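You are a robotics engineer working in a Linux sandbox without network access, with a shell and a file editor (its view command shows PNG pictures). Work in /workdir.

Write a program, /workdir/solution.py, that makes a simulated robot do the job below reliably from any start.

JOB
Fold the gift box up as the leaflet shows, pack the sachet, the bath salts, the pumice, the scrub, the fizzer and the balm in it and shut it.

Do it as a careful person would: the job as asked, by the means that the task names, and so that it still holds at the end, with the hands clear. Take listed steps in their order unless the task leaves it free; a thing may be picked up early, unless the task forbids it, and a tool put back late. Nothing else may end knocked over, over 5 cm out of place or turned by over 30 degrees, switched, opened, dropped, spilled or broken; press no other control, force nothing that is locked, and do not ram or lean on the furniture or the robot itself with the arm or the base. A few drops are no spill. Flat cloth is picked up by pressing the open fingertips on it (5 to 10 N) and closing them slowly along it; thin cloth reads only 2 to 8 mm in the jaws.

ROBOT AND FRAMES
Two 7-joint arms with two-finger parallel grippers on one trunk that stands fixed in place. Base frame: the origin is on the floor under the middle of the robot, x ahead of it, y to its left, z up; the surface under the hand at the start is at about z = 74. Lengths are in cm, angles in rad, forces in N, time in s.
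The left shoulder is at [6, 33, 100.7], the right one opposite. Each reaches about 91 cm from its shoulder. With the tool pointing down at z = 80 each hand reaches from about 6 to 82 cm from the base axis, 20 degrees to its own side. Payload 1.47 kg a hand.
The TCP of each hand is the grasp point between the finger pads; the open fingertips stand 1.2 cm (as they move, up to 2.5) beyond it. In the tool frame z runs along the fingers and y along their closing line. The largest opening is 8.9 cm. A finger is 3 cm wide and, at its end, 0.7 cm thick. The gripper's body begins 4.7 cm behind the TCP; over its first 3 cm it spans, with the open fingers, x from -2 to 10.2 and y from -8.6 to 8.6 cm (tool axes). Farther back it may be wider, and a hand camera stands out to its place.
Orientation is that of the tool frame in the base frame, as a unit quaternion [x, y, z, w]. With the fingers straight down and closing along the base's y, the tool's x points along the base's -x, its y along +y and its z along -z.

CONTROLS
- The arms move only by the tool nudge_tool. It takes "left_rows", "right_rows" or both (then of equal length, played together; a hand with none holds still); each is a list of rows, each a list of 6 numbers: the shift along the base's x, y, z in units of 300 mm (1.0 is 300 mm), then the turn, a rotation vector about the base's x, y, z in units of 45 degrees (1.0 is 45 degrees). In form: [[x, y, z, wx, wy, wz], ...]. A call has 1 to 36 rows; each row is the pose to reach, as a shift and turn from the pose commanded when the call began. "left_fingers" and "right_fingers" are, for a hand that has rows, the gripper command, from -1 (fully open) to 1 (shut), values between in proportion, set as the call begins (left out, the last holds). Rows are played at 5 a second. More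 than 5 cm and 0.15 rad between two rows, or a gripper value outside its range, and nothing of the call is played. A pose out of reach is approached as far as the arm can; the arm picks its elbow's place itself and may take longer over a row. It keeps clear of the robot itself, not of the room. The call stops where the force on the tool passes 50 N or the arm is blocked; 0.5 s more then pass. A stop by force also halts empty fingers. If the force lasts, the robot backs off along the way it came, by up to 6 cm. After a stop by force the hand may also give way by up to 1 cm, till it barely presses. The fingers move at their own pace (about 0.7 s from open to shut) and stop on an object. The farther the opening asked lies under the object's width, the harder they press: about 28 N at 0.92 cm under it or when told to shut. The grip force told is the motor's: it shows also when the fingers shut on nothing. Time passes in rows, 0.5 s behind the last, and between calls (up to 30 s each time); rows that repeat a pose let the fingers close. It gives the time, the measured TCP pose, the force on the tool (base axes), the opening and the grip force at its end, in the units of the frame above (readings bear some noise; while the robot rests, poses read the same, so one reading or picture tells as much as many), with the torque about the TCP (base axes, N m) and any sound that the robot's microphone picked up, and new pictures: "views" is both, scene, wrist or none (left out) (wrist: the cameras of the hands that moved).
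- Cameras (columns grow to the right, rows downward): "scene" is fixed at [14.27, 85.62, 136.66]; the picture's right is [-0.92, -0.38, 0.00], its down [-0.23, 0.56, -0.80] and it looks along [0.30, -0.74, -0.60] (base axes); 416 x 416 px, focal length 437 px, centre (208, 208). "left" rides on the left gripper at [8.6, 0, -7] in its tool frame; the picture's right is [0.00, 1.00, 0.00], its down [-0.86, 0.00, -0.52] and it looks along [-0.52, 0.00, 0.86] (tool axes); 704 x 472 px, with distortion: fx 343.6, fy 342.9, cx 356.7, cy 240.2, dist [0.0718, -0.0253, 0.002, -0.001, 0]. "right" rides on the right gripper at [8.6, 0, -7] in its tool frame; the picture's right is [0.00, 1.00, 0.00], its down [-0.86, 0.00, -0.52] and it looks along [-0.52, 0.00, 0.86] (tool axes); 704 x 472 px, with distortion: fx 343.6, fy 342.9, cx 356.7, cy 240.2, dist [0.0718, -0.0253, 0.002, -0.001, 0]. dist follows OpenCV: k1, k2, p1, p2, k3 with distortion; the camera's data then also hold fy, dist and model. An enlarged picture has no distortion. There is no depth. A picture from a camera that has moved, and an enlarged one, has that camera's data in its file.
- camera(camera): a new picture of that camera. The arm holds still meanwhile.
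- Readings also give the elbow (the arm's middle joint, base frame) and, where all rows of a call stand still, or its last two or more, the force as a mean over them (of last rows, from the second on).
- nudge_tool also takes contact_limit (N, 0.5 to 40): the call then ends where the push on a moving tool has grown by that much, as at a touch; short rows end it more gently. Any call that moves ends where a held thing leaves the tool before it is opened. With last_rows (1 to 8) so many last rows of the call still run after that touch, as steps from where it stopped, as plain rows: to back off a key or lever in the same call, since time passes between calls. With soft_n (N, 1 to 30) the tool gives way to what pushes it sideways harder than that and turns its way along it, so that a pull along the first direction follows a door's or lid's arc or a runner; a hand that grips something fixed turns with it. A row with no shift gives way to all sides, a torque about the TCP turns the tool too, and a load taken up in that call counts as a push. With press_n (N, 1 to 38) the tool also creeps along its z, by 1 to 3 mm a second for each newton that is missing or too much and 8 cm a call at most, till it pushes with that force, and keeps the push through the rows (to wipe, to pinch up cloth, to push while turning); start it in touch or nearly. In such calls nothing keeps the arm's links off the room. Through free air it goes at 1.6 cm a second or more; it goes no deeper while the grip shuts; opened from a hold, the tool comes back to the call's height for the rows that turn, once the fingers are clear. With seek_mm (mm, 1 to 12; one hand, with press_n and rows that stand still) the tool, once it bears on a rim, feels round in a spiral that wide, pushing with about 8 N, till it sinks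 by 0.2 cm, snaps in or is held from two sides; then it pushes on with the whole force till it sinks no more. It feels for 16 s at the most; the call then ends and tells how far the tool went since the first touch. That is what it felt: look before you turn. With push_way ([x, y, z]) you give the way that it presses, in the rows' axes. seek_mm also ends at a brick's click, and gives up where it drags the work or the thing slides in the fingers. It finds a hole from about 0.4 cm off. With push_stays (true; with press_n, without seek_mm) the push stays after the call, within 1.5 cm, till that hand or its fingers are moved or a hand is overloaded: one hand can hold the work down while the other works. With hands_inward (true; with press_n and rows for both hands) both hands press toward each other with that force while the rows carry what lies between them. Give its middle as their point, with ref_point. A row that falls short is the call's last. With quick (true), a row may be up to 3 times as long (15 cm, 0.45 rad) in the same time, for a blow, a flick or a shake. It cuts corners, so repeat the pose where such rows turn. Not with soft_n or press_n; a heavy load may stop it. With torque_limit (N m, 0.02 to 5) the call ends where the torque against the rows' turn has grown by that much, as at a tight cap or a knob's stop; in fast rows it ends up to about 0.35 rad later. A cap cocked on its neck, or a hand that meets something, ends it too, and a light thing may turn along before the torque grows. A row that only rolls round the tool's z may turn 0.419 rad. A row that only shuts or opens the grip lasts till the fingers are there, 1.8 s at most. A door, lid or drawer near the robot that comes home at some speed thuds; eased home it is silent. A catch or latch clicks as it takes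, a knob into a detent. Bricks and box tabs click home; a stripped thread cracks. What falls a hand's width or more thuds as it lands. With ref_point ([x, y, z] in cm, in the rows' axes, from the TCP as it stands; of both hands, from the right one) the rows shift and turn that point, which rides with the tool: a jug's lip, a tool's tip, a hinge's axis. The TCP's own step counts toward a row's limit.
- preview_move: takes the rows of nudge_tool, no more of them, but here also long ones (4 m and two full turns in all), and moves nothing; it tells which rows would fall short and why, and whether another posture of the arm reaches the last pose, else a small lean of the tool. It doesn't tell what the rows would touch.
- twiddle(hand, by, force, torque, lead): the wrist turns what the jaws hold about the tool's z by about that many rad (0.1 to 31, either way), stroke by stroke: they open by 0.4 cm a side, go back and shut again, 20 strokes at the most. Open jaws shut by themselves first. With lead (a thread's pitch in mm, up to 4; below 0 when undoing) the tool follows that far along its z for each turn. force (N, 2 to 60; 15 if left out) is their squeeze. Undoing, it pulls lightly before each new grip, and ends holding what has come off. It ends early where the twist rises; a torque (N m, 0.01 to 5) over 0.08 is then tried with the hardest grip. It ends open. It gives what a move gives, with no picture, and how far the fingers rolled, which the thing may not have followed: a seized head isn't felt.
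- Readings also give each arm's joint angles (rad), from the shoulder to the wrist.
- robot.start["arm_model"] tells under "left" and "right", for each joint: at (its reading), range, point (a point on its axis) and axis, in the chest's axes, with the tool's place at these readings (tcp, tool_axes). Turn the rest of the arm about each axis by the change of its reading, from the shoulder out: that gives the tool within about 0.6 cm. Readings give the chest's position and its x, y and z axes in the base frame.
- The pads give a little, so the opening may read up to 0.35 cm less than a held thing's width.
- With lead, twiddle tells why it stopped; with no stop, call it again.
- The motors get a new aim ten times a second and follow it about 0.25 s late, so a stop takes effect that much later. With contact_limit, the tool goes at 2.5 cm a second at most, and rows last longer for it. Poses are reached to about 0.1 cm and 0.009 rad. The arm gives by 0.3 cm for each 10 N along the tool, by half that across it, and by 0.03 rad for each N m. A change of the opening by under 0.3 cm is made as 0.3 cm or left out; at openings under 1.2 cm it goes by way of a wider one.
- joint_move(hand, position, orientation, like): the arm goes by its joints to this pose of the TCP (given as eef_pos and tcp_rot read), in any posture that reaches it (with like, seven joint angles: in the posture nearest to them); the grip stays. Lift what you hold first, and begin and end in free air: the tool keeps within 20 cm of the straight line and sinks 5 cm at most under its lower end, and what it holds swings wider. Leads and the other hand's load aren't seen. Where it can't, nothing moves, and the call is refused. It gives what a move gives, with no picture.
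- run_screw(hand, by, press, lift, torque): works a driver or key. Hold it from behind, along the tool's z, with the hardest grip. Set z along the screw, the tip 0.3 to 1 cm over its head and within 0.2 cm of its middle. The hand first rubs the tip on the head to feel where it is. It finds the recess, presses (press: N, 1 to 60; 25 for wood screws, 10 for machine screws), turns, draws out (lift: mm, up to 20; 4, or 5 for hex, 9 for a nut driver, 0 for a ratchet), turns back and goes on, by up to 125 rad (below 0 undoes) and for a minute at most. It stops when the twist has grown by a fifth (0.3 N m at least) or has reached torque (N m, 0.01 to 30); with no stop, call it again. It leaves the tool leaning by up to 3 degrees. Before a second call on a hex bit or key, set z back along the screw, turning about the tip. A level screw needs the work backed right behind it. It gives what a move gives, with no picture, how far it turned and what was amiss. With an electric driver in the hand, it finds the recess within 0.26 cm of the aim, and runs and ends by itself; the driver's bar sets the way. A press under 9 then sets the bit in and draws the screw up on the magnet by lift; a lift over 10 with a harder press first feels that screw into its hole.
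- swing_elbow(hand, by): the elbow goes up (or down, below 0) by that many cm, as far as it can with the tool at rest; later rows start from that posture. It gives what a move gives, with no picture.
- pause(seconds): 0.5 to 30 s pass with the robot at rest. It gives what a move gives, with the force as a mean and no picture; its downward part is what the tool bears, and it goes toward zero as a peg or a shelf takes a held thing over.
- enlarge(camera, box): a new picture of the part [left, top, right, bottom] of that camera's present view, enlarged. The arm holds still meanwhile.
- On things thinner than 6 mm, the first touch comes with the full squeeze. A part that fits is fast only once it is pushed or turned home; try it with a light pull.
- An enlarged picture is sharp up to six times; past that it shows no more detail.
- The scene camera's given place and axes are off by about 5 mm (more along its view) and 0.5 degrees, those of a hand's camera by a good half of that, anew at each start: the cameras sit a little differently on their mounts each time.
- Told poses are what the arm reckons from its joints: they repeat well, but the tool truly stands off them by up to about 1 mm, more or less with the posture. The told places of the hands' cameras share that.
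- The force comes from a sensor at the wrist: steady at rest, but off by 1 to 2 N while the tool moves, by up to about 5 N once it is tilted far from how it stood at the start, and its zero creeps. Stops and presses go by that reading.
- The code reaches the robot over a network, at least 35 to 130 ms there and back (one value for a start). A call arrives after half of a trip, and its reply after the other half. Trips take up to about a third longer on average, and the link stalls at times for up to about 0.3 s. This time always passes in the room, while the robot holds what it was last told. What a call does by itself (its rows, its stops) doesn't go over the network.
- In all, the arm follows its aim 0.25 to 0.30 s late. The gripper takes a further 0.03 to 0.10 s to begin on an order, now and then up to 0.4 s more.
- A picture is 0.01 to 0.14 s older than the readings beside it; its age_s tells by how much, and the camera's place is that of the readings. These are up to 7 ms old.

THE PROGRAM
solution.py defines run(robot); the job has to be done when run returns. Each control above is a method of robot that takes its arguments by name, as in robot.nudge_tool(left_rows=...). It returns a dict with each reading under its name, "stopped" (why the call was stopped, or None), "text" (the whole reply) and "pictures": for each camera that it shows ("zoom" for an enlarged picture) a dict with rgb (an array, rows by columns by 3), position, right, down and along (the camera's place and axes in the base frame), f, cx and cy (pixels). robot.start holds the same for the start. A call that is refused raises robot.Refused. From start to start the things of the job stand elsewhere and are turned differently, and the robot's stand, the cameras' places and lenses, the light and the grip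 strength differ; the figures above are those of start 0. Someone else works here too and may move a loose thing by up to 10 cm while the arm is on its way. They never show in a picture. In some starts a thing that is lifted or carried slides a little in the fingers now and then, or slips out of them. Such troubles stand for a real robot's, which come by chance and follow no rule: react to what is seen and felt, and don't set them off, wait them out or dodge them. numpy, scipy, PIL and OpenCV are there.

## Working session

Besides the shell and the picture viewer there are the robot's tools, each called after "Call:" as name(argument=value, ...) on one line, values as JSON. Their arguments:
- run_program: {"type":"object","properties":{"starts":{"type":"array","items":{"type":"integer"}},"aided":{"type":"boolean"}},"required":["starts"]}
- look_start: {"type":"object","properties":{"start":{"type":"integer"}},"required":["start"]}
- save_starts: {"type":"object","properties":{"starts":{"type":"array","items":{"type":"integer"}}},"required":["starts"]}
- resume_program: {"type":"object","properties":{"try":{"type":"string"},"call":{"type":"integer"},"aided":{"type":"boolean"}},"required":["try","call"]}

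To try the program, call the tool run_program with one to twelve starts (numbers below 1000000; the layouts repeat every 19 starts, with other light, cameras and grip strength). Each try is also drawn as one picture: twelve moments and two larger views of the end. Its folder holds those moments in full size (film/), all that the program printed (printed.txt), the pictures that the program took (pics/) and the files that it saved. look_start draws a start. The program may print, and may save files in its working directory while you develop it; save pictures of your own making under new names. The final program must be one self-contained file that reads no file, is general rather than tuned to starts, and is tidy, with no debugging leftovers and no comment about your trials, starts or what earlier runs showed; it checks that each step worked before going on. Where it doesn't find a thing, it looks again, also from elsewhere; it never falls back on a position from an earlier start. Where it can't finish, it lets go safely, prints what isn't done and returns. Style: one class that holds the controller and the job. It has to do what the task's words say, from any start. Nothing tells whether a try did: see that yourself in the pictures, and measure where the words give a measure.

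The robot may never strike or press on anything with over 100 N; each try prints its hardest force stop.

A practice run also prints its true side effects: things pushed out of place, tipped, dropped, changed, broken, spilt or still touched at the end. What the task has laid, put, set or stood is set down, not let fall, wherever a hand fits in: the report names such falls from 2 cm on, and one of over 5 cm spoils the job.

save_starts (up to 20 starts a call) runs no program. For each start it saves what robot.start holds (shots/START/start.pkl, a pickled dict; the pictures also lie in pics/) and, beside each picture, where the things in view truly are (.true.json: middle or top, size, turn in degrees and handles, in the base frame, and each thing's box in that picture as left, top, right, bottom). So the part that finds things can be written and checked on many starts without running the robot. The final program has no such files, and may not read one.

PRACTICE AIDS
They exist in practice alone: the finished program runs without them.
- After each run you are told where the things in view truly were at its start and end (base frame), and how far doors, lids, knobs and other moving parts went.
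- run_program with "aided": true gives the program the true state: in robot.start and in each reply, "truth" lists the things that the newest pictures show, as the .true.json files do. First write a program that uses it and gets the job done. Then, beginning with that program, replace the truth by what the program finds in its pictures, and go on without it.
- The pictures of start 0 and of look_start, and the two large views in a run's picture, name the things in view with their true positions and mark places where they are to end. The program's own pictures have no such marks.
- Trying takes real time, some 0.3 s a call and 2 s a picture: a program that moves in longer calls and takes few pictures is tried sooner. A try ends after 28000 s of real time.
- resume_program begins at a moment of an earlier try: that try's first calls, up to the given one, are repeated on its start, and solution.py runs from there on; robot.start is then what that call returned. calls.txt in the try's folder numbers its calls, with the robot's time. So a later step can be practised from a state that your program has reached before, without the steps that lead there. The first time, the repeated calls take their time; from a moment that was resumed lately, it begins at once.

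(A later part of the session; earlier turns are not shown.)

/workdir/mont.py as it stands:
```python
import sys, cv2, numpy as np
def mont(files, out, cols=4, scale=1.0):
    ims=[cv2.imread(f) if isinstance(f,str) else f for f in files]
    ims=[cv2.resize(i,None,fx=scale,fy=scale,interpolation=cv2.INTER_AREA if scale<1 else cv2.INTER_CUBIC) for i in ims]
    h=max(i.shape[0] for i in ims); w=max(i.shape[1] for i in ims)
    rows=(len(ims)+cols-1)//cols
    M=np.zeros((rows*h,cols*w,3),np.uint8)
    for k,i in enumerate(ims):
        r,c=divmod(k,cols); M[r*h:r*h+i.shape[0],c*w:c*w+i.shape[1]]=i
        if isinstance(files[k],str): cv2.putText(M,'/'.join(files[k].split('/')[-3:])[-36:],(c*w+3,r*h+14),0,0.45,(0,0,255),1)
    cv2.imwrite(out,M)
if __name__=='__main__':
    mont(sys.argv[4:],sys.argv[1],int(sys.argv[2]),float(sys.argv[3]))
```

```bash
cd /workdir && cat ops.py
```

```text
SH={'left':A(6,33),'right':A(6,-33)}
TIP=2.42
def sind(a): return math.sin(math.radians(a))
def cosd(a): return math.cos(math.radians(a))
class Job(Bot):
    def locate(s,cam='left',tag=''):
        s.cam(cam); T=s.truth
        g=T['gift box']; c=A(*g['centre']); c[2]=74; yaw=g['yaw']
        s.c=c; s.Rb=Rz(yaw); print(tag,round(s.last['time_s']),end=' '); s.angles()
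    def B(s,*p): return s.c+s.Rb@A(*p)
    def local(s,p): return s.Rb.T@(p-s.c)
    def ori(s,cam,lean=0,az=0):
        "tool orientation in the box frame: top leaning by lean toward azimuth az, camera toward azimuth cam"
        return s.Rb@rv(math.radians(lean)*A(-sind(az),cosd(az),0))@Rz(cam)@np.diag([1.,-1,-1])
    def at(s,p,R,off=(0,0,TIP)): return (s.B(*p)-R@A(*off),R)
    def pt(s,h,off=(0,0,TIP)): return s.local(s.pos(h)+s.rot(h)@A(*off))
    def Fb(s,h): return s.Rb.T@A(*s.last.get(h+'_mean force',s.F(h)))
    def say(s,h,tag,off=(0,0,TIP)): print('  ',tag,h[0],s.pt(h,off),s.Fb(h).round(1),s.last[h+'_opening'])
    def wait(s,t): s.take(s.r.pause(seconds=t))
    def up(s,h,z=14,f=None):
        s.sync(h); p,R=s.cmd[h]
        s.go(h,(A(p[0],p[1],max(p[2],74+z)),R),f=f,step=4)
    def travel(s,h,pose,z=14,f=None,hold=1):
        p,R=s.cmd[h]; z=max(74+z,pose[0][2]); W=[]
        if p[2]<z-0.5: W.append((A(p[0],p[1],z),R))
        q=A(*pose[0][:2],z)
        def j7(p,R):
            d=R@A(0,1,0); r=p[:2]-SH[h]
            return (math.degrees(math.atan2(d[1],d[0])-math.atan2(r[1],r[0]))+90+180)%360-180
        a0,a1=j7(p,R),j7(*pose)
        if abs(a1-a0)>120:
            m=(A(p[0],p[1],max(z,p[2]))+q)/2; r=m[:2]-SH[h]
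            W.append((m,Rz(math.degrees(math.atan2(r[1],r[0]))+(a0+a1)/2)@np.diag([1.,-1,-1])))
        W+=[(q,pose[1]),pose]
        s.go(h,W,f=f,step=4,hold=hold)
    def hold(s,h,x,y,force=35,lean=40,az=-90):
        R=s.ori(az+180,lean,az)
        low=0.3+1.6*sind(lean)
        s.travel(h,s.at((x,y,low+0.3),R),f=0)
        s.go(h,s.cmd[h],hold=8,press_n=force,push_way=[0,0,-1],push_stays=True); s.sync(h); s.say(h,'hold')
    def unhold(s,h):
        s.sync(h); p,R=s.cmd[h]
        s.take(s.r.nudge_tool(**{h+'_rows':[[0,0,z/30,0,0,0] for z in (1,2.5,4,6,8,8)]})); s.sync(h)
    def wall(s,k,y=-3):
        h='left'; az=90-90*k
        R=s.ori(90,3,az); P=(0,4.44*k,1.2)
        s.travel(h,s.at((15.2*k,y,5),R,P),f=8.89); s.locate(tag='before')
        R=s.ori(90,3,az)
        s.go(h,[s.at((15*k,y,0.8),R,P),s.at((15*k,y,0.1),R,P)],step=1.5,hold=1)
        dn=dict(press_n=6,push_way=[0,0,-1])
        s.go(h,s.cmd[h],hold=4,**dn)
        x=13.7
        for i in range(4):
            s.go(h,s.at((x*k,y,0.1),R,P),step=0.25,hold=2,**dn); s.say(h,'edge',P)
            if s.Fb(h)[0]*k>7: break
            x-=0.3
        z0=s.pt(h,P)[2]
        s.cmd[h]=s.at((x*k,y,z0-0.18),R,P)
        s.go(h,[s.at((k*(x-0.4-4.8*(1-cosd(a))),y,z0+4.8*sind(a)*(1-0.06*a/60)),R,P) for a in (4,8,12,16,20,25,30,35,40,45,50,55,60)],hold=10); s.say(h,'lift',P)
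        s.go(h,[s.at((k*13.5,y,4.2),R,P),s.at((k*15.5,y,5),R,P),s.at((k*17,y,7),R,P)],hold=1); s.locate(tag='lifted')
        R=s.ori(90); P=(0,-0.6*k,TIP)
        s.go(h,s.at((k*15.3,y,6),R,P),f=0,hold=1)
        W=[s.at((k*15.3,y,0.6),R,P)]+[s.at((k*(9.65+4.82*cosd(a)+0.4),y,4.82*sind(a)-1.7),R,P) for a in (30,37,43,50,60,70,80,90)]
        def arc(a,r=3.8): return s.at((k*(9.65+r*cosd(a)+0.15*sind(a)),y,0.15+r*sind(a)-0.15*cosd(a)),R,P)
        s.go(h,W+[arc(100,3.5)]+[arc(a) for a in range(110,131,5)],hold=1); s.say(h,'130',P)
        s.go(h,[arc(a) for a in (134,138,142,146,150,154,158,160)],hold=2); s.say(h,'top',P)
        s.wait(8); s.say(h,'top',P); s.locate(tag='held')
        s.go(h,[arc(a) for a in range(140,89,-10)]+[s.at((k*12,y,4),R,P),s.at((k*12,y,9),R,P)],hold=1); s.locate(tag='folded')
    def ear(s,k,e,h='left',top=160):
        "k: side, e: +1 back, -1 front"
        R=s.ori(90); hy=7.8*e; r=4.3
        def arc(a,gap=0):
            d=A(-k*sind(a),e*cosd(a),0); n=A(k*cosd(a),e*sind(a),0)
            ax=s.Rb.T@R
            t=max(1.6*abs(n@ax[:,0])+0.6*abs(n@ax[:,1]),0.85*abs(n@ax[:,0])+1.3*abs(n@ax[:,1]))
            p=A(9.65*k,hy,0)+d*r+n*(t+0.15+gap)
            return s.at((p[0]+k*0.6,p[1],2.6),R)
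        s.travel(h,arc(0,1.2),z=10,f=0)
        s.go(h,[arc(a) for a in range(0,top+1,10)],hold=2); s.say(h,'ear')
        s.wait(8); s.locate(h,'held')
        s.go(h,[arc(a) for a in range(top-10,69,-20)]); s.up(h,10); s.locate(h,'ear')
    def hold2(s,h,x,y,R,force=25):
        M=s.Rb.T@R
        low=0.3+1.6*abs(M[2,0])+0.6*abs(M[2,1])
        s.travel(h,s.at((x,y,low+0.3),R),f=0)
        s.go(h,s.cmd[h],hold=4,press_n=9,push_way=[0,0,-1]); s.say(h,'hold')
        s.go(h,s.cmd[h],hold=6,press_n=force,push_way=[0,0,-1],push_stays=True); s.sync(h); s.say(h,'hold')
    def catch(s,h,az,c,L,t,cam,over,top):
        u=A(cosd(az),sind(az),0); v=A(-sind(az),cosd(az),0)
        def p(d,z): return u*d+v*t+A(0,0,z)
        R=s.ori(cam,3,az); P=(0,4.44*np.sign((s.Rb@u)@R[:,1]),1.2); e=c+L
        s.travel(h,s.at(p(e+0.7,5),R,P),f=8.89); s.locate(h,'before')
        R=s.ori(cam,3,az)
        dn=dict(press_n=5,push_way=[0,0,-1])
        for attempt in range(4):
            e=c+L
            s.go(h,[s.at(p(e+0.55,0.8),R,P),s.at(p(e+0.55,0.1),R,P)],step=1.5,hold=1)
            s.go(h,s.cmd[h],hold=4,**dn)
            x=e-0.8
            for i in range(4):
                s.go(h,s.at(p(x,0.1),R,P),step=0.25,hold=2,**dn); s.say(h,'edge',P)
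                if s.Fb(h)@u>7: break
                x-=0.3
            z0=s.pt(h,P)[2]; e=s.pt(h,P)@u
            s.cmd[h]=s.at(p(x,z0-0.15),R,P)
            def arc(z): return s.at(p(e-L+(L-over)/L*math.sqrt(L*L-z*z),z0+z*(1-0.8*z/L/L)),R,P)
            s.go(h,[arc(z) for z in (0,0,0.1,0.25,0.5,0.8,1.1,1.4)],hold=2); s.say(h,'up',P)
            if s.Fb(h)@u>2: break
            s.go(h,s.at(p(e+1,2),R,P),hold=1); s.sync(h)
        a0=math.degrees(math.asin(1.4/L)); n=int(L*math.radians(top-a0)/0.45)
        W=[arc(L*sind(a)) for a in np.linspace(a0,top,n+1)[1:]]
        s.go(h,W,hold=12); s.say(h,'lift',P)
        d=e-L*(1-cosd(top)); z=L*sind(top)
        s.go(h,[s.at(p(d+1.5,z+0.5),R,P),s.at(p(e+1,z+1),R,P),s.at(p(e+2,z+2),R,P)],hold=1); s.locate(h,'lifted')
    def front(s):
        h='right'; R=s.ori(0); op=4.2; tz=tipz(op)
        sg=np.sign((s.Rb@A(0,1,0))@R[:,1])
        P=(0,sg*(op/2+0.6),tz); Q=(0,sg*op/2,tz)
        a1,a2,a3=[s.truth['gift box '+n]['now'] for n in ('front wall','wall top','inner wall')]
        E=sum(l*A(cosd(a),sind(a)) for l,a in ((4.8,a1),(0.7,a1+a2),(4.7,a1+a2+a3)))
        L=np.linalg.norm(E)-0.25; a0=math.degrees(math.atan2(E[1],E[0])); print(L,a0)
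        def edge(a): return s.at((0,-8.15-L*cosd(a)-0.7+0.4,L*sind(a)-1.6),R,P)
        s.go(h,[s.at((0,-19.5,8),R,P)],f=op,hold=1)
        s.go(h,[s.at((0,-19.3,0.4),R,P)]+[edge(a) for a in np.linspace(max(a0,12),40,6)],hold=2); s.say(h,'40',P); s.locate(h)
        s.go(h,[edge(a) for a in np.linspace(45,70,6)],hold=2); s.say(h,'70',P); s.locate(h)
        s.go(h,[edge(a) for a in np.linspace(75,100,6)],hold=2); s.say(h,'100',P); s.locate(h)
        def over(a,r=3.9): return s.at((0,-7.9+r*sind(a)-0.2*cosd(a),5.0+r*cosd(a)+0.3*sind(a)),R,P)
        for W in ([over(a,3.6) for a in (30,)],[over(a) for a in (40,50,60)],[over(a) for a in (70,80,90)]):
            s.go(h,W,hold=2); s.say(h,'over',P); s.locate(h)
        for z in (4.3,3.3,2.3,1.3):
            s.go(h,s.at((0,-4.45,z),R,Q),step=0.4,hold=2); s.say(h,'down',Q); s.locate(h)
        for op2 in (3.2,2.2,1.5,0):
            s.go(h,s.at((0,-8.4+max(op2,1.1)/2,1.3),R,(0,0,tipz(op2))),f=op2,hold=3); s.say(h,'pinch'); s.locate(h); print([l for l in s.last['text'].split('\n') if 'ound' in l or 'lick' in l])
    def hold3(s,h,x,y,R,op=6,force=25,z=14):
        M=s.Rb.T@R
        low=0.3+1.6*abs(M[2,0])+(0.6+op/2)*abs(M[2,1])
        s.travel(h,s.at((x,y,low+0.3),R,(0,0,tipz(op))),f=op,z=z)
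        s.go(h,s.cmd[h],hold=4,press_n=9,push_way=[0,0,-1])
        s.go(h,s.cmd[h],hold=6,press_n=force,push_way=[0,0,-1],push_stays=True); s.sync(h); s.say(h,'hold',(0,0,tipz(op)))
    def ear2(s,k,e,h,R,a0=-20,top=150):
        hy=7.8*e; r=4.3
        def arc(a,gap=0):
            d=A(-k*sind(a),e*cosd(a),0); n=A(k*cosd(a),e*sind(a),0)
            ax=s.Rb.T@R
            t=max(1.6*abs(n@ax[:,0])+0.6*abs(n@ax[:,1]),0.85*abs(n@ax[:,0])+1.3*abs(n@ax[:,1]))
            p=A(9.65*k,hy,0)+d*r+n*(t+0.15+gap)
            return s.at((p[0]+k*0.3,p[1],2.6),R)
        s.travel(h,arc(a0,1.2),z=10,f=0)
        s.go(h,[arc(a) for a in range(a0,top+1,10)],hold=2); s.say(h,'ear')
        s.wait(6)
        s.go(h,[arc(a) for a in range(top-10,59,-20)]); s.up(h,10); s.locate(h,'ear')
    def seat(s,k,h,R):
        a=s.truth['gift box '+('left' if k<0 else 'right')+' side']['now']
        def p(a,d=0): return s.at((k*(9.65+4.65*cosd(a)-3.6*sind(a)),-7.8,0.15+4.65*sind(a)+3.6*cosd(a)+d),R)
        s.travel(h,p(a,0.5),z=10,f=0)
        s.go(h,[p(b) for b in np.linspace(a,94,5)],hold=3); s.say(h,'seat'); s.up(h,10); s.locate(h,'seat')
    def front(s):
        h='right'; R=s.ori(0); op=4.2; tz=tipz(op)
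        sg=np.sign((s.Rb@A(0,1,0))@R[:,1])
        P=(0,sg*(op/2+0.6),tz); Q=(0,sg*op/2,tz)
        a1,a2,a3=[s.truth['gift box '+n]['now'] for n in ('front wall','wall top','inner wall')]
        E=sum(l*A(cosd(a),sind(a)) for l,a in ((4.8,a1),(0.7,a1+a2),(4.7,a1+a2+a3)))
        L=np.linalg.norm(E)-0.25; a0=math.degrees(math.atan2(E[1],E[0])); print(L,a0)
        def edge(a): return s.at((0,-8.15-L*cosd(a)-0.7+0.4,L*sind(a)-1.6),R,P)
        s.go(h,[s.at((0,-19.5,8),R,P)],f=op,hold=1)
        s.go(h,[s.at((0,-19.3,0.4),R,P)]+[edge(a) for a in np.linspace(max(a0,12),100,16)],hold=2); s.say(h,'100',P); s.locate(h)
        def over(a,r=3.7): return s.at((0,-7.9+r*sind(a)-0.2*cosd(a),5.0+r*cosd(a)+0.3*sind(a)),R,P)
        for W in ([over(a,3.6) for a in (30,40,50,60)],[over(a) for a in (70,80,90)]):
            s.go(h,W,hold=2); s.say(h,'over',P); s.locate(h)
        for z in (4.3,3.3,2.3,1.3):
            s.go(h,s.at((0,-4.6,z),R,Q),step=0.4,hold=2); s.say(h,'down',Q); s.locate(h)
            if s.Fb(h)[2]>18: return
        for op2 in (3.2,2.2,1.5,0):
            s.go(h,s.at((0,-8.4+max(op2,1.1)/2,1.3),R,(0,0,tipz(op2))),f=op2,hold=3); s.say(h,'pinch'); s.locate(h); print([l for l in s.last['text'].split('\n') if 'ound' in l or 'lick' in l])
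        s.go(h,s.cmd[h],f=3,hold=3); s.up(h,12); s.locate(h)
    def chain(s,*parts):
        "rotation and shift of the last panel; parts: (hinge point, outward direction, angle)"
        R=np.eye(3); t=np.zeros(3)
        for p,u,a in parts:
            p=A(*p,0.15); Q=rv(np.cross(A(*u,0),A(0,0,1))*math.radians(a))
            t=t+R@(p-Q@p); R=R@Q
        return R,t
    def lidparts(s,b,l): return [((0,8.15),(0,1),b),((0,12.95),(0,1),l)]
    def ang(s,n): return s.truth['gift box '+n]['now']
    def pinchfront(s):
        R=s.ori(0)
        s.travel('right',s.at((0,-7.8,2.0),R),f=3)
        s.go('right',s.cmd['right'],f=0,hold=4); s.say('right','pinch')
    def back(s):
        h='left'; R=s.ori(0); f0=s.ang('lid flap')
        sg=np.sign((s.Rb@A(0,-1,0))@R[:,1]); P=(0,sg*0.6,TIP)
        def edge(b):
            Q,t=s.chain(*s.lidparts(b,0.8*b),((0,28.3),(0,1),f0+0.15*b))
            return Q@A(0,32.3,0)+t
        s.go(h,[s.at((0,34,6),R,P)],f=0,hold=1)
        W=[s.at((0,33.5,0.5),R,P)]+[s.at(edge(b)+A(0,0.3,-1.8),R,P) for b in np.arange(1,31,2.0)]
        s.go(h,W,hold=1); s.say(h,'30',P); s.locate(h)
        def crease(b):
            Q,t=s.chain(*s.lidparts(b,0.8*b))
            return Q@A(0,27.5,0)+t
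        s.go(h,[s.at(crease(b)+A(0,0.7,0),R,P) for b in (35,40,45,50)],hold=1); s.say(h,'50',P); s.locate(h)
        s.go(h,[s.at((0,11.8,12),s.ori(0,25,90)),s.at((0,11,4.2),s.ori(0,45,90))],hold=1); s.say(h,'low'); s.locate(h)
        s.go(h,s.at((0,8.6,4.2),s.ori(0,45,90)),step=0.5,hold=1); s.say(h,'up'); s.wait(6); s.locate(h)
        s.go(h,[s.at((0,16,4.2),s.ori(0,45,90)),s.at((0,26,10),s.ori(0,45,90)),s.at((0,26,28),s.ori(0,15,90))],hold=1); s.locate(h,'back')
    def wing(s,k,top=135,tilt=20):
        h='left'; b,l=s.ang('back wall'),s.ang('lid')
        def pose(a,back=0):
            Q,t=s.chain(*s.lidparts(b,l),((9.18*k,20),(k,0),a))
            z=-(Q@A(k*sind(tilt),cosd(tilt),0)); x=Q@A(1,0,0)
            R=s.Rb@tool(z,x)
            return s.at(Q@A(k*11.9,24.2,0.15)+t-z*back,R)
        s.travel(h,pose(0,7),z=28,f=5)
        s.go(h,pose(0),hold=1); s.go(h,pose(0),f=0,hold=4); s.say(h,'grip')
        for a0,a1 in ((0,100),(100,top)):
            s.go(h,[pose(a) for a in np.linspace(a0,a1,1+round((a1-a0)/6))[1:]],hold=2); s.say(h,a1); print(s.last['left_moment'],s.last['left_joint angles']); s.locate(h)
        s.wait(8); s.locate(h)
        s.go(h,[pose(a) for a in np.linspace(top,85,8)[1:]],hold=1)
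        s.go(h,pose(85),f=2.5,hold=2); s.go(h,pose(85,9),hold=1); s.locate(h,'wing')
    def back(s):
        h='left'; R=s.ori(0); f0=s.ang('lid flap')
        sg=np.sign((s.Rb@A(0,1,0))@R[:,1]); P=(0,sg*4.44,1.2)
        def edge(l):
            Q,t=s.chain(*s.lidparts(min(0.3*l,12),l),((0,28.3),(0,1),f0+min(0.3*l,10)))
            return Q@A(0,32.3,0)+t
        W=[s.at((0,33.5,4),R,P),s.at((0,33.5,0.3),R,P)]+[s.at(edge(l)+A(0,0,-min(1.8,edge(l)[2]-0.3)),R,P) for l in np.arange(1,47,2.0)]
        s.go(h,W,hold=1); s.say(h,'raised',P); s.locate(h)
        p=edge(50)+A(0,0,-2.0)
        s.go(h,s.at(p,R),f=0,step=1,hold=3); s.say(h,'grip'); s.locate(h)
        def pose(b,l):
            Q,t=s.chain(*s.lidparts(b,l))
            return s.at(Q@A(0,28.3,0.15)+t+A(0,0,2.0),R)
        s.go(h,[pose(b,50) for b in range(15,66,5)],hold=2); s.say(h,'pull'); s.wait(5); s.locate(h)
        s.go(h,[pose(b,l) for b,l in ((55,45),(45,40),(32,30))],hold=1)
        s.go(h,s.cmd[h],f=4,hold=2); s.up(h,28); s.locate(h,'pulled')
    def upright(s,b0):
        h='left'; R=s.ori(0,55,90); sg=np.sign((s.Rb@A(0,-1,0))@R[:,1]); P=(0,sg*0.6,TIP)
        def pose(b,lean,r=3.9): return s.at((0,8.15+r*cosd(b)+0.15*sind(b),0.15+r*sind(b)-0.15*cosd(b)),s.ori(0,lean,90),P)
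        p=pose(b0,55)
        s.go(h,[s.at((0,30,27),s.ori(0,20,90)),s.at((0,32,12),R),(p[0]+s.Rb@A(0,14,2),R),(p[0]+s.Rb@A(0,3,0),R),p],f=0,step=4,hold=1); s.say(h,'behind',P)
        s.go(h,[pose(b,55-(b-b0)/(95-b0)*15) for b in np.linspace(b0,95,10)],hold=1); s.say(h,'up',P); s.locate(h)
        return pose
    def flap(s,top=100):
        h='left'; b,l=s.ang('back wall'),s.ang('lid')
        def pose(b,l,a,back=0):
            Q,t=s.chain(*s.lidparts(b,l),((0,28.3),(0,1),a))
            z=-Q[:,1]
            return s.at(Q@A(0,30,0.15)+t-z*back,s.Rb@tool(z,(1,0,0)))
        s.travel(h,pose(b,l,0,5),z=30,f=5)
        s.go(h,pose(b,l,0),hold=1); s.go(h,pose(b,l,0),f=0,hold=4); s.say(h,'grip')
        s.go(h,[pose(b-10*t,l+(-12-l)*t,top*t) for t in np.linspace(0,1,14)[1:]],hold=2); s.say(h,'flap'); s.wait(4); s.locate(h)
        W=[pose(b-10*(1-t),-12+22*t,top-40*t) for t in np.linspace(0,1,6)[1:]]
        s.go(h,W,hold=1); s.go(h,W[-1],f=3,hold=2); s.go(h,pose(b,10,top-40,7),hold=1); s.locate(h,'flap')
    def crease(s,k,tilt=30):
        h='left'; b,l=s.ang('back wall'),s.ang('lid')
        Q,t=s.chain(*s.lidparts(b,l)); U,V,N=k*Q[:,0],Q[:,1],Q[:,2]
        def pose(psi,w,back=0,slack=0):
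            c=sind(psi)*U+cosd(psi)*N; l=cosd(psi)*U-sind(psi)*N
            z=-(cosd(tilt)*V+sind(tilt)*l); x=cosd(tilt)*l-sind(tilt)*V
            p=Q@A(7.0*k,25.4,0)+t+1.6*x+c*(w/2)-z*back
            return s.at(p,s.Rb@tool(z,k*x),(0,0,tipz(w+slack)))
        s.travel(h,pose(45,4.8,7,2.5),z=28,f=7.3)
        s.go(h,pose(45,4.8,0,2.5),step=1.5,hold=1); s.say(h,'in')
        for psi,w in ((42,4.0),(33,3.2),(22,2.4),(10,1.2)):
            s.go(h,pose(psi,w),f=w,hold=2); s.say(h,(psi,w)); s.locate(h)
        s.wait(8); s.locate(h)
        s.go(h,pose(25,3.5),f=3.5,hold=1);s.go(h,pose(45,4.8,0,2.5),f=7.3,hold=2); s.go(h,pose(45,4.8,8,2.5),hold=1); s.locate(h,'creased')
    def crease(s,k,tilt=30,last=((10,1.2),(5,0.6))):
        h='left'; b,l=s.ang('back wall'),s.ang('lid')
        Q,t=s.chain(*s.lidparts(b,l)); U,V,N=k*Q[:,0],Q[:,1],Q[:,2]
        def pose(psi,w,back=0,slack=0):
            c=sind(psi)*U+cosd(psi)*N; l=cosd(psi)*U-sind(psi)*N
            z=-(cosd(tilt)*V+sind(tilt)*l); x=cosd(tilt)*l-sind(tilt)*V
            p=Q@A(7.0*k,25.4,0)+t+1.6*x+c*(w/2)-z*back
            return s.at(p,s.Rb@tool(z,k*x),(0,0,tipz(w+slack)))
        s.travel(h,pose(45,4.8,7,2.5),z=28,f=7.3)
        s.go(h,pose(45,4.8,0,2.5),step=1.5,hold=1); s.say(h,'in')
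        for psi,w in ((42,4.0),(33,3.2),(22,2.4))+last:
            s.go(h,pose(psi,w),f=w if w>0.7 else 0,hold=2)
            if w<2: s.say(h,(psi,w)); s.locate(h)
        s.wait(8); s.locate(h)
        s.go(h,pose(25,3.5),f=3.5,hold=1);s.go(h,pose(45,4.8,0,2.5),f=7.3,hold=2); s.go(h,pose(45,4.8,8,2.5),hold=1); s.locate(h,'creased')
    def flap(s,top=135):
        h='left'; b,l=s.ang('back wall'),s.ang('lid')
        def pose(b,l,a,back=0):
            Q,t=s.chain(*s.lidparts(b,l),((0,28.3),(0,1),a))
            z=-Q[:,1]
            return s.at(Q@A(0,30.6,0.15)+t-z*back,s.Rb@tool(z,(1,0,0)))
        s.travel(h,pose(b,l,0,5),z=30,f=5)
        s.go(h,pose(b,l,0),hold=1); s.go(h,pose(b,l,0),f=0,hold=4); s.say(h,'grip')
        s.go(h,[pose(b-15*t,l+(-20-l)*t,top*t) for t in np.linspace(0,1,18)[1:]],hold=2); s.say(h,'flap'); s.wait(6); s.locate(h); s.locate('scene')
        W=[pose(b-15*(1-t),-20+40*t,top-55*t) for t in np.linspace(0,1,8)[1:]]
        s.go(h,W,hold=1); s.go(h,W[-1],f=3,hold=2); s.go(h,pose(b,20,top-55,7),hold=1); s.locate(h,'flap')
    def creaseflap(s,tilt=70):
        h='left'; b,l=s.ang('back wall'),s.ang('lid')
        def pose(psi,w,back=0,slack=0):
            Q,t=s.chain(*s.lidparts(b,l)); U,V,N=Q[:,1],A(-1,0,0),Q[:,2]
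            c=sind(psi)*U+cosd(psi)*N; o=cosd(psi)*U-sind(psi)*N
            z=-(cosd(tilt)*V+sind(tilt)*o)
            p=Q@A(0,26.0,0)+t+c*(w/2)-z*back
            return s.at(p,s.Rb@tool(z,(1,0,0)),(0,0,tipz(w+slack)))
        s.travel(h,pose(45,4.8,7,2.5),z=28,f=7.3)
        s.go(h,pose(45,4.8,0,2.5),step=1.5,hold=1); s.say(h,'in')
        for psi,w in ((42,4.0),(33,3.2),(22,2.4),(14,1.6),(8,0.6)):
            s.go(h,pose(psi,w),f=w if w>0.7 else 0,hold=2)
            s.say(h,(psi,w)); s.locate(h)
        s.wait(8); s.locate(h)
        s.go(h,pose(25,3.5),f=3.5,hold=1);s.go(h,pose(45,4.8,0,2.5),f=7.3,hold=2); s.go(h,pose(45,4.8,8,2.5),hold=1); s.locate(h,'creased')
    def creaseflap(s,tilt=90):
        h='left'; b,l=s.ang('back wall'),s.ang('lid')
        def pose(psi,w,back=0,slack=0,b=b,l=l):
            Q,t=s.chain(*s.lidparts(b,l)); U,V,N=Q[:,1],A(-1,0,0),Q[:,2]
            c=sind(psi)*U+cosd(psi)*N; o=cosd(psi)*U-sind(psi)*N
            z=-(cosd(tilt)*V+sind(tilt)*o)
            p=Q@A(0,26.0,0)+t+c*(w/2)-z*back
            return s.at(p,s.Rb@tool(z,(1,0,0)),(0,0,tipz(w+slack)))
        s.travel(h,pose(35,4.8,7,2.5),z=22,f=7.3)
        s.go(h,pose(35,4.8,0,2.5),step=1.5,hold=1); s.say(h,'in')
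        for psi,w in ((35,4.0),(30,3.2),(22,2.4),(14,1.6),(8,0.6)):
            s.go(h,pose(psi,w),f=w if w>0.7 else 0,hold=2)
            s.say(h,(psi,w)); s.locate(h)
        s.go(h,[pose(5,0.6,0,0,bb,30) for bb in range(20,76,5)],hold=1); s.say(h,'pulled')
        s.wait(10); s.locate(h)
        k=dict(b=42,l=25)
        s.go(h,[pose(5,0.6,0,0,bb,30) for bb in (65,55,45)],hold=1)
        s.go(h,pose(20,3.5,**k),f=3.5,hold=1);s.go(h,pose(35,4.8,0,2.5,**k),f=7.3,hold=2); s.go(h,pose(35,4.8,8,2.5,**k),hold=1); s.locate(h,'creased')
    def shut(s):
        h='right'; R=s.ori(0,55,-90); sg=np.sign((s.Rb@A(0,1,0))@R[:,1])
        s.go(h,s.cmd[h],f=3,hold=2); s.up(h,12)
        s.travel(h,s.at((0,-11,5),R),z=12,f=0); s.go(h,s.at((0,-8.4,4.0),R,(0,sg*0.6,TIP)),hold=1)
        h='left'; w=4.4; R=s.ori(0,50,90); sg=np.sign((s.Rb@A(0,-1,0))@R[:,1]); P=(0,-sg*w/2,tipz(w))
        s.go(h,[s.at((0,30,24),s.ori(0,20,90)),s.at((0,33,8),R),s.at((0,24,2.9),R,P),s.at((0,18,2.9),R,P)],f=w,step=4,hold=1)
        for y in (14,12,11,10,9,8.3):
            s.go(h,s.at((0,y,2.9),R,P),step=0.7,hold=1); s.say(h,y,P); s.locate(h); s.locate('scene')
            if s.Fb(h)[1]>18: break
    def tuck(s):
        h='right'; w=3.4
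        def pose(th,sh,lift=0,psi=42):
            Q,t=s.chain(*s.lidparts(90,th-90)); U,N=Q[:,1],Q[:,2]
            z=cosd(psi)*N-sind(psi)*U; R=s.Rb@tool(z,(1,0,0)); sg=np.sign((s.Rb@N)@R[:,1])
            return s.at(Q@A(0,28.3+sh,-lift)+t,R,(0,-sg*w/2,tipz(w)))
        s.go(h,[s.at((0,-16,7),s.ori(0,55,-90)),s.at((0,-16,16),s.ori(0,55,-90)),pose(143,0,2.5)],f=w,hold=1)
        for a in ((145,-0.5),(158,-0.5),(158,-2.8),(164,-2.8),(168,-2.8)):
            s.go(h,pose(*a),step=0.6,hold=1); s.say(h,a); s.locate(h)
        s.go(h,[pose(168,-2.8,0,p) for p in (30,20,10,0)],hold=1); s.locate(h)
        s.go(h,[pose(t,-2.8,0,0) for t in (171,174,177,179,180)],hold=2); s.say(h,'down'); s.locate(h)
        s.go(h,s.cmd[h],hold=6,press_n=12,push_way=[0,0,-1]); s.say(h,'press'); s.locate(h)
        s.unhold(h); s.locate(h); s.sync('left'); p,R=s.cmd['left']; s.go('left',(p+s.Rb@A(0,6,8),R),hold=1); s.locate('left'); s.wait(10); s.locate('left'); s.locate('scene')
    def flap(s,top=105):
        h='left'; b,l=s.ang('back wall'),s.ang('lid')
        def pose(b,l,a,back=0):
            Q,t=s.chain(*s.lidparts(b,l),((0,28.3),(0,1),a))
            z=-Q[:,1]
            return s.at(Q@A(0,30.6,0.15)+t-z*back,s.Rb@tool(z,(1,0,0)))
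        s.travel(h,pose(b,l,0,5),z=30,f=5)
        s.go(h,pose(b,l,0),hold=1); s.go(h,pose(b,l,0),f=0,hold=4); s.say(h,'grip')
        s.go(h,[pose(b+(22-b)*t,l+(10-l)*t,top*t) for t in np.linspace(0,1,16)[1:]],hold=2); s.say(h,'flap'); s.wait(6); s.locate(h); s.locate('scene')
        W=[pose(22+(b-22)*t,10+(l-10)*t,top-50*t) for t in np.linspace(0,1,8)[1:]]
        s.go(h,W,hold=1); s.go(h,W[-1],f=3,hold=2); s.go(h,pose(b,l,top-50,5),hold=1); s.locate(h,'flap')
    def sweep(s):
        h='left'; R=s.ori(90,22,90); P=(-1.6,0,TIP)
        s.travel(h,s.at((0,27,6.3),R,P),z=26,f=0)
        s.go(h,s.at((0,15,6.3),R,P),step=2); s.locate('scene')
        s.go(h,s.at((0,9,6.3),R,P),step=0.7,hold=1); s.say(h,9,P); s.locate('scene')
        s.go(h,s.at((0,5.8,6.3),R,P),step=0.5,hold=1); s.say(h,6,P); s.locate(h); s.locate('scene')
        s.go(h,s.cmd[h],hold=4,press_n=9,push_way=[0,0,-1]); s.say(h,'p',P)
        s.go(h,s.cmd[h],hold=5,press_n=16,push_way=[0,0,-1],push_stays=True); s.sync(h); s.say(h,'p',P); s.locate(h); s.locate('scene')
    def tuck(s):
        h='right'; w=3.4
        def pose(th,sh,lift=0,psi=42):
            Q,t=s.chain(*s.lidparts(90,th-90)); U,N=Q[:,1],Q[:,2]
            z=cosd(psi)*N-sind(psi)*U; R=s.Rb@tool(z,(1,0,0)); sg=np.sign((s.Rb@N)@R[:,1])
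            return s.at(Q@A(0,28.3+sh,-lift)+t,R,(0,-sg*w/2,tipz(w)))
        s.go(h,[s.at((0,-16,7),s.ori(0,55,-90)),s.at((0,-16,14),s.ori(0,55,-90)),pose(152,0,2)],f=w,hold=1); s.locate(h)
        for a in ((160,-0.5),(160,-2.8),(164,-2.8),(168,-2.8)):
            s.go(h,pose(*a),step=0.6,hold=1); s.say(h,a); s.locate(h)
        s.go(h,[pose(168,-2.8,0,p) for p in (30,20,10)],hold=1); s.locate(h)
        s.go(h,[pose(t,-2.3,0,p) for t,p in ((171,10),(174,10),(177,5),(179,0),(180,0))],hold=2); s.say(h,'down'); s.locate(h)
        s.go(h,s.cmd[h],hold=6,press_n=12,push_way=[0,0,-1]); s.say(h,'press'); s.locate(h)
        s.unhold('left'); s.locate(h); s.unhold(h); s.locate(h); s.wait(10); s.locate('left'); s.locate('scene')
```

View /workdir/v/a.png

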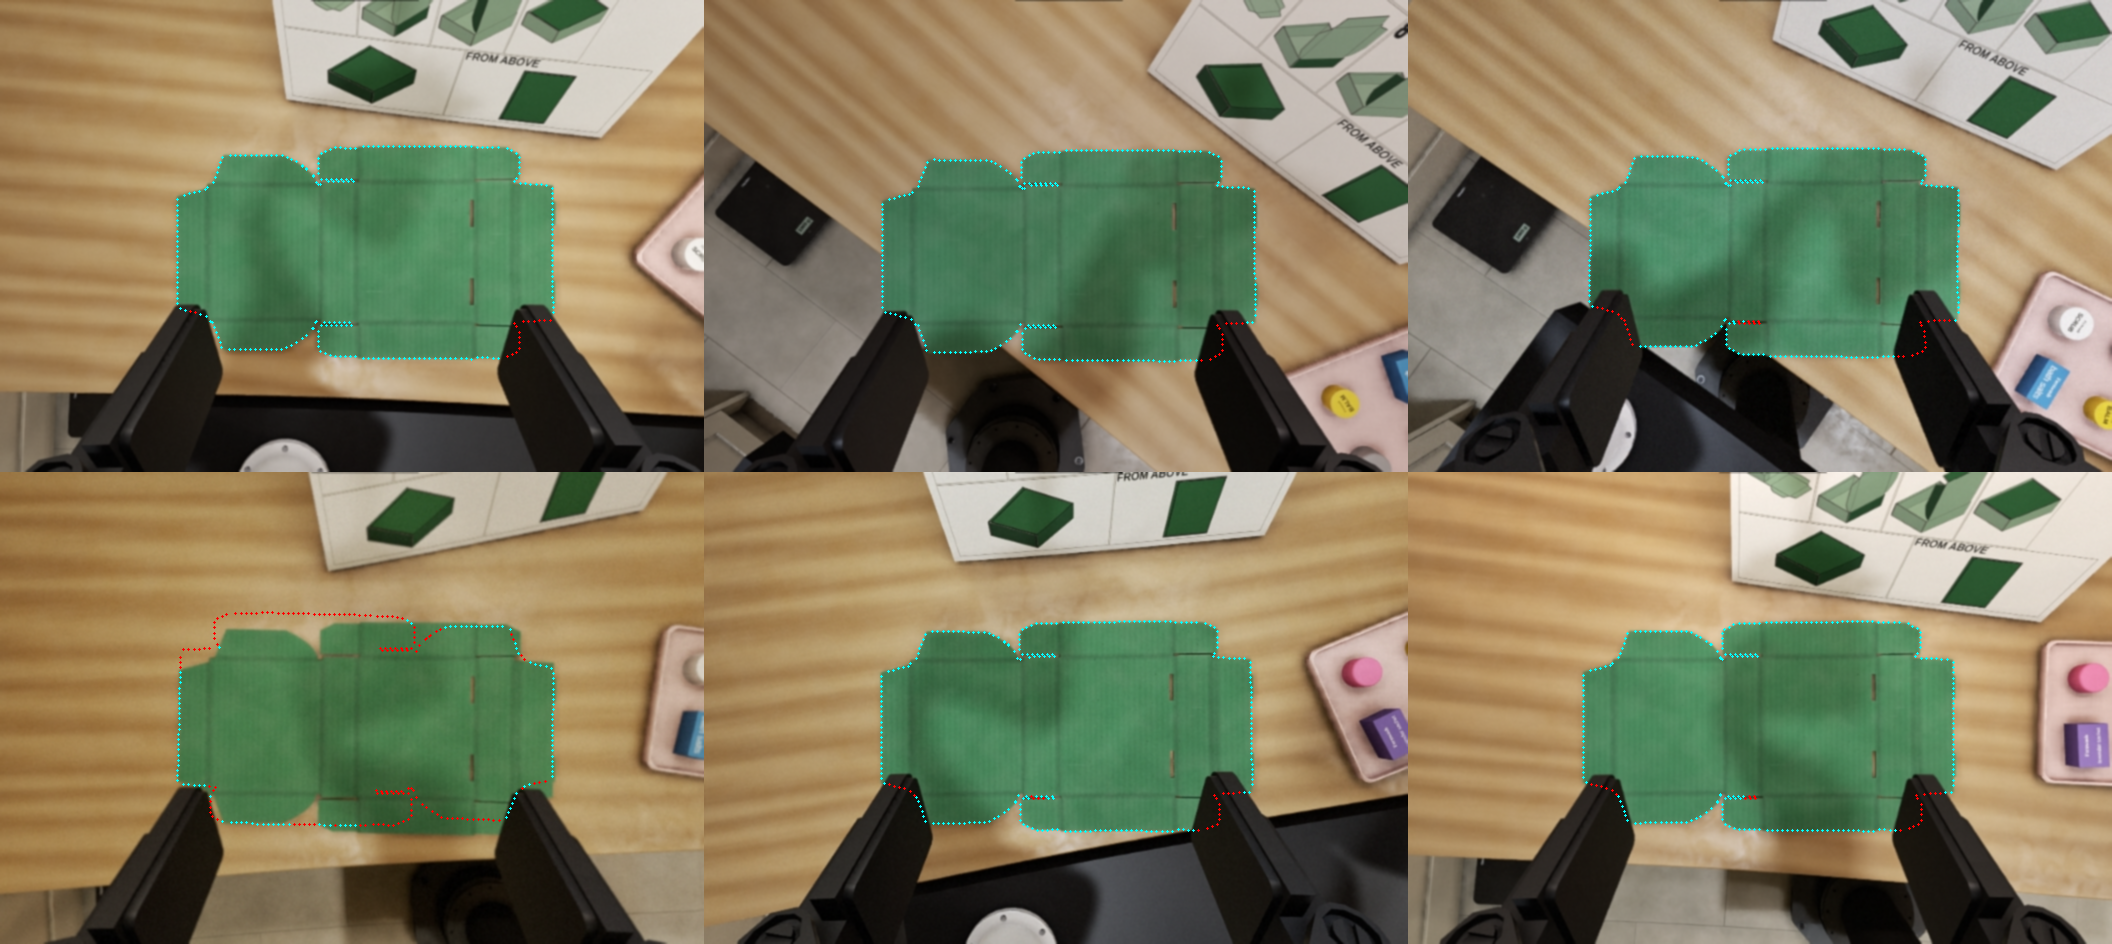

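```bash
cd /workdir && for i in 1 2 3 4 5 6 7 8; do echo "--- e$i"; cat e$i.py; done | cut -c1-260 | head -150; cat vis.py; cat last.sh; ls runs
```

```text
--- e1
def run(robot):
    b=Bot(robot)
    g=b.truth['gift box']; c=A(*g['centre']); c[2]=74; Rb=Rz(g['yaw'])
    B=lambda *p: c+Rb@A(*p)
    def campose(p,Rc):  # Rc: tool rot; camera at p
        return (p-Rc@A(8.6,0,-7),Rc)
    Rc=Rb@Ry(31.1)@DOWN
    b.go('left',campose(B(0,10,42),Rc),hold=2); b.rep(); p=b.cam('left'); print(p['along'])
    for y in (25,10,-5):
        b.go('left',campose(B(0,y,30),Rc),hold=2); b.rep(); b.cam('left')
    for k,t in b.truth.items():
        if 'pivot' in t: print(k,'c',Rb.T@(A(*t['centre'])-c),'piv',Rb.T@(A(*t['pivot'])-c),'ax',Rb.T@A(*t['axis']),'h',[Rb.T@(A(*h)-c) for h in t.get('handles',[])],t['shut_open'])
    # look at gripper
    b.move(left=(A(50,12,100),DOWN))
    b.move(right=(A(50,-12,105),Rz(90)@Ry(-58.9+0)@DOWN),hold=2); b.rep()
    b.cam('right')
    b.move(left=(A(50,12,100),Rz(-90)@DOWN),hold=2); b.cam('right')
    b.move(lf=0,hold=4); b.rep(); b.cam('right')
    print(b.last['text'])
--- e2
def run(robot):
    b=Bot(robot); B,Rb=boxframe(b)
    Rh=Rb@tool((0,math.sin(.7),-math.cos(.7)),(0,1,1))
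    b.move(lf=8.89,rf=0)
    Rl=Rb@tool((0,0,-1),(0,1,0))
    T=(0,0,2.5)
    P=(0,-4.445,1.2)
    jmove(b,'left',tip(B(-16,0,14),Rl,P))
    jmove(b,'right',tip(B(5,-4,8),Rh,T))
    b.move(right=tip(B(5,-4,1.6),Rh,T),hold=1); b.rep()
    r=b.go('right',b.cmd['right'],hold=8,press_n=20,push_way=[0,0,-1],push_stays=True); b.sync('right'); b.rep('hold')
    def pp(): return Rb.T@(b.pos('left')+b.rot('left')@A(*P)-b.c)
    def rep(t): print(t,pp(),Rb.T@A(*b.last.get('left_mean force',b.F('left'))))
    for phi,over in ((4,0.25),(4,0.5),(10,0.4)):
        print('phi',phi,over)
        Rl=Rb@Ry(-phi)@tool((0,0,-1),(0,1,0))
        b.go('left',tip(B(-15,0,0.8),Rl,P),hold=1)
        r=b.go('left',tip(B(-15,0,-0.6),Rl,P),step=0.1,contact_limit=2); rep('touch')
        z0=pp()[2]+0.09
        b.go('left',tip(B(-14.8,0,z0),Rl,P),hold=2); rep('up')
        b.go('left',tip(B(-13.5,0,z0),Rl,P),step=0.1,contact_limit=3); rep('edge')
        x=pp()[0]+over
        b.go('left',tip(B(x,0,z0),Rl,P),hold=2); rep('load')
        for a in (4,8,12,16,20,25):
            r=4.8; c=math.cos(math.radians(a)); s=math.sin(math.radians(a))
            b.go('left',tip(B(x+r-r*c,0,z0+r*s),Rl,P),hold=2); rep(a)
        b.cam('left'); b.angles()
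        b.go('left',tip(B(-15.5,0,2),Rl,P),hold=1); b.cam('left'); b.angles()
--- e3
def run(robot):
    b=Bot(robot); B,Rb=boxframe(b)
    Rh=Rb@tool((0,math.sin(.7),-math.cos(.7)),(0,1,1))
    b.move(lf=8.89,rf=0)
    Rl=Rb@tool((0,0,-1),(0,1,0))
    T=(0,0,2.5)
    P=(0,-4.44,1.2)
    jmove(b,'left',tip(B(-16,0,14),Rl,P))
    jmove(b,'right',tip(B(5,-1,8),Rh,T))
    b.move(right=tip(B(5,-1,1.6),Rh,T),hold=1)
    r=b.go('right',b.cmd['right'],hold=8,press_n=25,push_way=[0,0,-1],push_stays=True); b.sync('right')
    b.go('left',tip(B(-14.8,0,5),Rl,P),hold=1); b.cam('left'); b.cam('scene'); B,Rb=boxframe(b)
    def pp(): return Rb.T@(b.pos('left')+b.rot('left')@A(*P)-b.c)
    def rep(t): print(t,pp(),(Rb.T@A(*b.last.get('left_mean force',b.F('left')))).round(1),b.last['left_opening'])
    for phi,over,adv,pn in ((3,0.4,0.15,3),(3,0.6,0.1,6),(6,0.4,0.15,4)):
        print('phi',phi,over,adv)
        Rl=Rb@Ry(-phi)@tool((0,0,-1),(0,1,0))
        b.go('left',tip(B(-15,0,0.8),Rl,P),hold=1)
        b.go('left',tip(B(-15,0,0.1),Rl,P),step=0.2,hold=1)
        b.go('left',b.cmd['left'],hold=4,press_n=pn,push_way=[0,0,-1]); rep('low')
        x=-14.5+over
        b.go('left',tip(B(x,0,0.1),Rl,P),step=0.1,hold=2,press_n=pn,push_way=[0,0,-1]); rep('edge')
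        z0=pp()[2]
        b.cmd['left']=tip(B(x,0,z0-0.03*pn),Rl,P)
        for a in (4,8,12,16,20,25):
            r=4.8; c=math.cos(math.radians(a)); s=math.sin(math.radians(a))
            b.go('left',tip(B(x+r-r*c+adv,0,z0+r*s),Rl,P),hold=2); rep(a)
        b.cam('left'); b.angles()
        b.sync('left')
        b.go('left',tip(B(-15.5,0,2),Rl,P),hold=1); b.cam('left'); b.angles(); B,Rb=boxframe(b)
--- e4
def run(robot):
    b=Bot(robot); B,Rb=boxframe(b)
    def campose(p,Rc): return (p-Rc@A(8.6,0,-7),Rc)
    Rc=Rb@Ry(-31.1)@tool((0,0,-1),(1,0,0))
    t=np.mean([b.truth[k]['centre'] for k in ('balm','pumice','scrub','sachet','fizzer','bath salts') if k in b.truth],0)
    jmove(b,'right',campose(A(t[0]+3,t[1]-3,74+38),Ry(-31.1)@tool((0,0,-1),(1,0,0))))
    jmove(b,'left',campose(B(2,8,48),Rc))
    b.cam('left'); b.cam('right'); b.cam('scene')
    json.dump(b.truth,open('truth.json','w'))
--- e5
def run(robot):
    b=Bot(robot); B,Rb=boxframe(b)
    Rh=Rb@tool((0,math.sin(.7),-math.cos(.7)),(0,1,1))
    b.move(lf=8.89,rf=0)
    Rl=Rb@tool((0,0,-1),(0,1,0))
    T=(0,0,2.5)
    P=(0,-4.44,1.2)
    jmove(b,'left',tip(B(-16,0,14),Rl,P))
    jmove(b,'right',tip(B(5,-1,8),Rh,T))
    b.move(right=tip(B(5,-1,1.6),Rh,T),hold=1)
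    r=b.go('right',b.cmd['right'],hold=8,press_n=35,push_way=[0,0,-1],push_stays=True); b.sync('right')
    b.go('left',tip(B(-14.8,0,5),Rl,P),hold=1); b.cam('left'); b.cam('scene'); B,Rb=boxframe(b)
    def pp(): return Rb.T@(b.pos('left')+b.rot('left')@A(*P)-b.c)
    def rep(t): print(t,pp(),(Rb.T@A(*b.last.get('left_mean force',b.F('left')))).round(1),b.last['left_opening'])
    for phi,over,adv,pn in ((3,0.8,0.4,6),):
        print('phi',phi,over,adv)
        Rl=Rb@Ry(-phi)@tool((0,0,-1),(0,1,0))
        b.go('left',tip(B(-15,0,0.8),Rl,P),hold=1)
        b.go('left',tip(B(-15,0,0.1),Rl,P),step=0.2,hold=1)
        b.go('left',b.cmd['left'],hold=4,press_n=pn,push_way=[0,0,-1]); rep('low')
        x=-14.5+over
        b.go('left',tip(B(x,0,0.1),Rl,P),step=0.1,hold=2,press_n=pn,push_way=[0,0,-1]); rep('edge')
        z0=pp()[2]
        b.cmd['left']=tip(B(x,0,z0-0.03*pn),Rl,P)
        for a in (4,8,12,16,20,25,30,35,40,45):
            r=4.8; c=math.cos(math.radians(a)); s=math.sin(math.radians(a))
            ad=adv*(1+a/30)
            b.go('left',tip(B(x+r-r*c+ad*c,0,z0+r*s-ad*s*0.5),Rl,P),hold=2); rep(a)
        b.cam('left'); b.angles()
        b.sync('left')
        b.go('left',tip(B(-15.5,0,3),Rl,P),hold=1); b.cam('left'); b.angles(); B,Rb=boxframe(b)
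--- e6
def run(robot):
    b=Bot(robot); b.cam('left'); B,Rb=boxframe(b)
    P=(0,-4.44,1.2)
    def pp(): return Rb.T@(b.pos('left')+b.rot('left')@A(*P)-b.c)
    def rep(t): print(t,pp(),(Rb.T@A(*b.last.get('left_mean force',b.F('left')))).round(1),b.last['left_opening'],b.last['time_s'])
    Rl=Rb@Ry(-3)@tool((0,0,-1),(0,1,0))
    b.go('left',[tip(B(-13.5,0,4.0),Rl,P),tip(B(-15,0,3.5),Rl,P)],hold=1); b.cam('left'); b.angles(); B,Rb=boxframe(b)
    a0=b.truth['gift box left side']['now']
    Rl=Rb@Ry(-15)@tool((0,0,-1),(0,1,0))
    W=[tip(B(-15,0,0.6),Rl,P)]
    d=4.8*math.sin(math.radians(a0))-0.6
    for a in np.linspace(a0,90,8):
        c=math.cos(math.radians(a)); s=math.sin(math.radians(a))
        lean=15*(90-a)/(90-a0)
        W.append(tip(B(-9.65-4.82*c-0.15*s+0.3,0,0.15+4.82*s-0.15*c),Rb@Ry(-lean)@tool((0,0,-1),(0,1,0)),(0,-4.44,1.2-d)))
    for w in W:
        b.go('left',w,hold=1); rep('arc')
    b.cam('left'); b.angles(); B,Rb=boxframe(b)
    Rl=Rb@tool((0,0,-1),(0,1,0))
    def at(a,op): 
        R=Rb@Ry(a-90)@Rb.T
        return (B(-9.65,0,0.15)+R@A(0,0,1.3+tipz(op)),R@Rl)
    b.go('left',at(75,8.89),hold=1); b.cam('left'); b.angles()
    b.go('left',at(75,0),hold=1)
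    b.go('left',at(75,0),f=0,hold=4); b.cam('left'); b.angles()
    b.sync('right')
    b.go('right',(b.pos('right')+A(0,0,8)-b.rot('right')[:,2]*10,b.rot('right')))
import numpy as np, cv2, json
def load(f):
    p=json.load(open(f[:-4]+'.json')); p={k:(np.array(v) if isinstance(v,list) else v) for k,v in p.items()}
    p['rgb']=cv2.imread(f)[:,:,::-1].copy(); return p
def project(p,X):
    d=X-p['position']; z=d@p['along']; x=d@p['right']/z; y=d@p['down']/z
    if p.get('dist') is not None:
        k1,k2,p1,p2,k3=p['dist']; r=x*x+y*y; g=1+k1*r+k2*r*r+k3*r**3
        x,y=x*g+2*p1*x*y+p2*(r+2*x*x), y*g+p1*(r+2*y*y)+2*p2*x*y
    return np.stack([p['cx']+p['f']*x,p['cy']+p.get('fy',p['f'])*y],-1)
def rect(p,c,yaw,xr,yr,s,z):
    a=np.radians(yaw); R=np.array([[np.cos(a),-np.sin(a),0],[np.sin(a),np.cos(a),0],[0,0,1]])
    u,v=np.meshgrid(np.arange(yr[0],yr[1],1/s),np.arange(xr[0],xr[1],1/s))
    X=np.stack([v,u,0*u],-1)@R.T+[c[0],c[1],z]
    q=project(p,X).astype(np.float32)
    return cv2.remap(p['rgb'],q[...,0]-0.5,q[...,1]-0.5,cv2.INTER_CUBIC)
#!/bin/bash
# usage: last.sh [cols] [scale] [sed range] [glob]
d=$(ls -d runs/* | tail -1)
python3 mont.py v/a.png ${1:-3} ${2:-1} $(ls $d/pics/*${4}.png | grep -v /000_ | sed -n "${3:-p}")
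echo $d
002_start8
003_start2
004_start11
005_start11
006_start18
007_start18
008_start18
009_start18
010_start18
011_start18
012_start18
013_start0
013_start1
013_start14
013_start16
013_start5
013_start8
014_start18
015_start18
016_start18
017_start18
018_start18
019_start18
020_start18
021_start18
022_start18
023_start18
024_start18
025_start18
026_start18
027_start18
028_start18
029_start18
030_start18
031_start18
032_start18
033_start18
034_start18
035_start18
036_start18
037_start18
038_start18
039_start18
040_start18
041_start18
042_start18
043_start18
044_start18
045_start18
046_start18
047_start18
```

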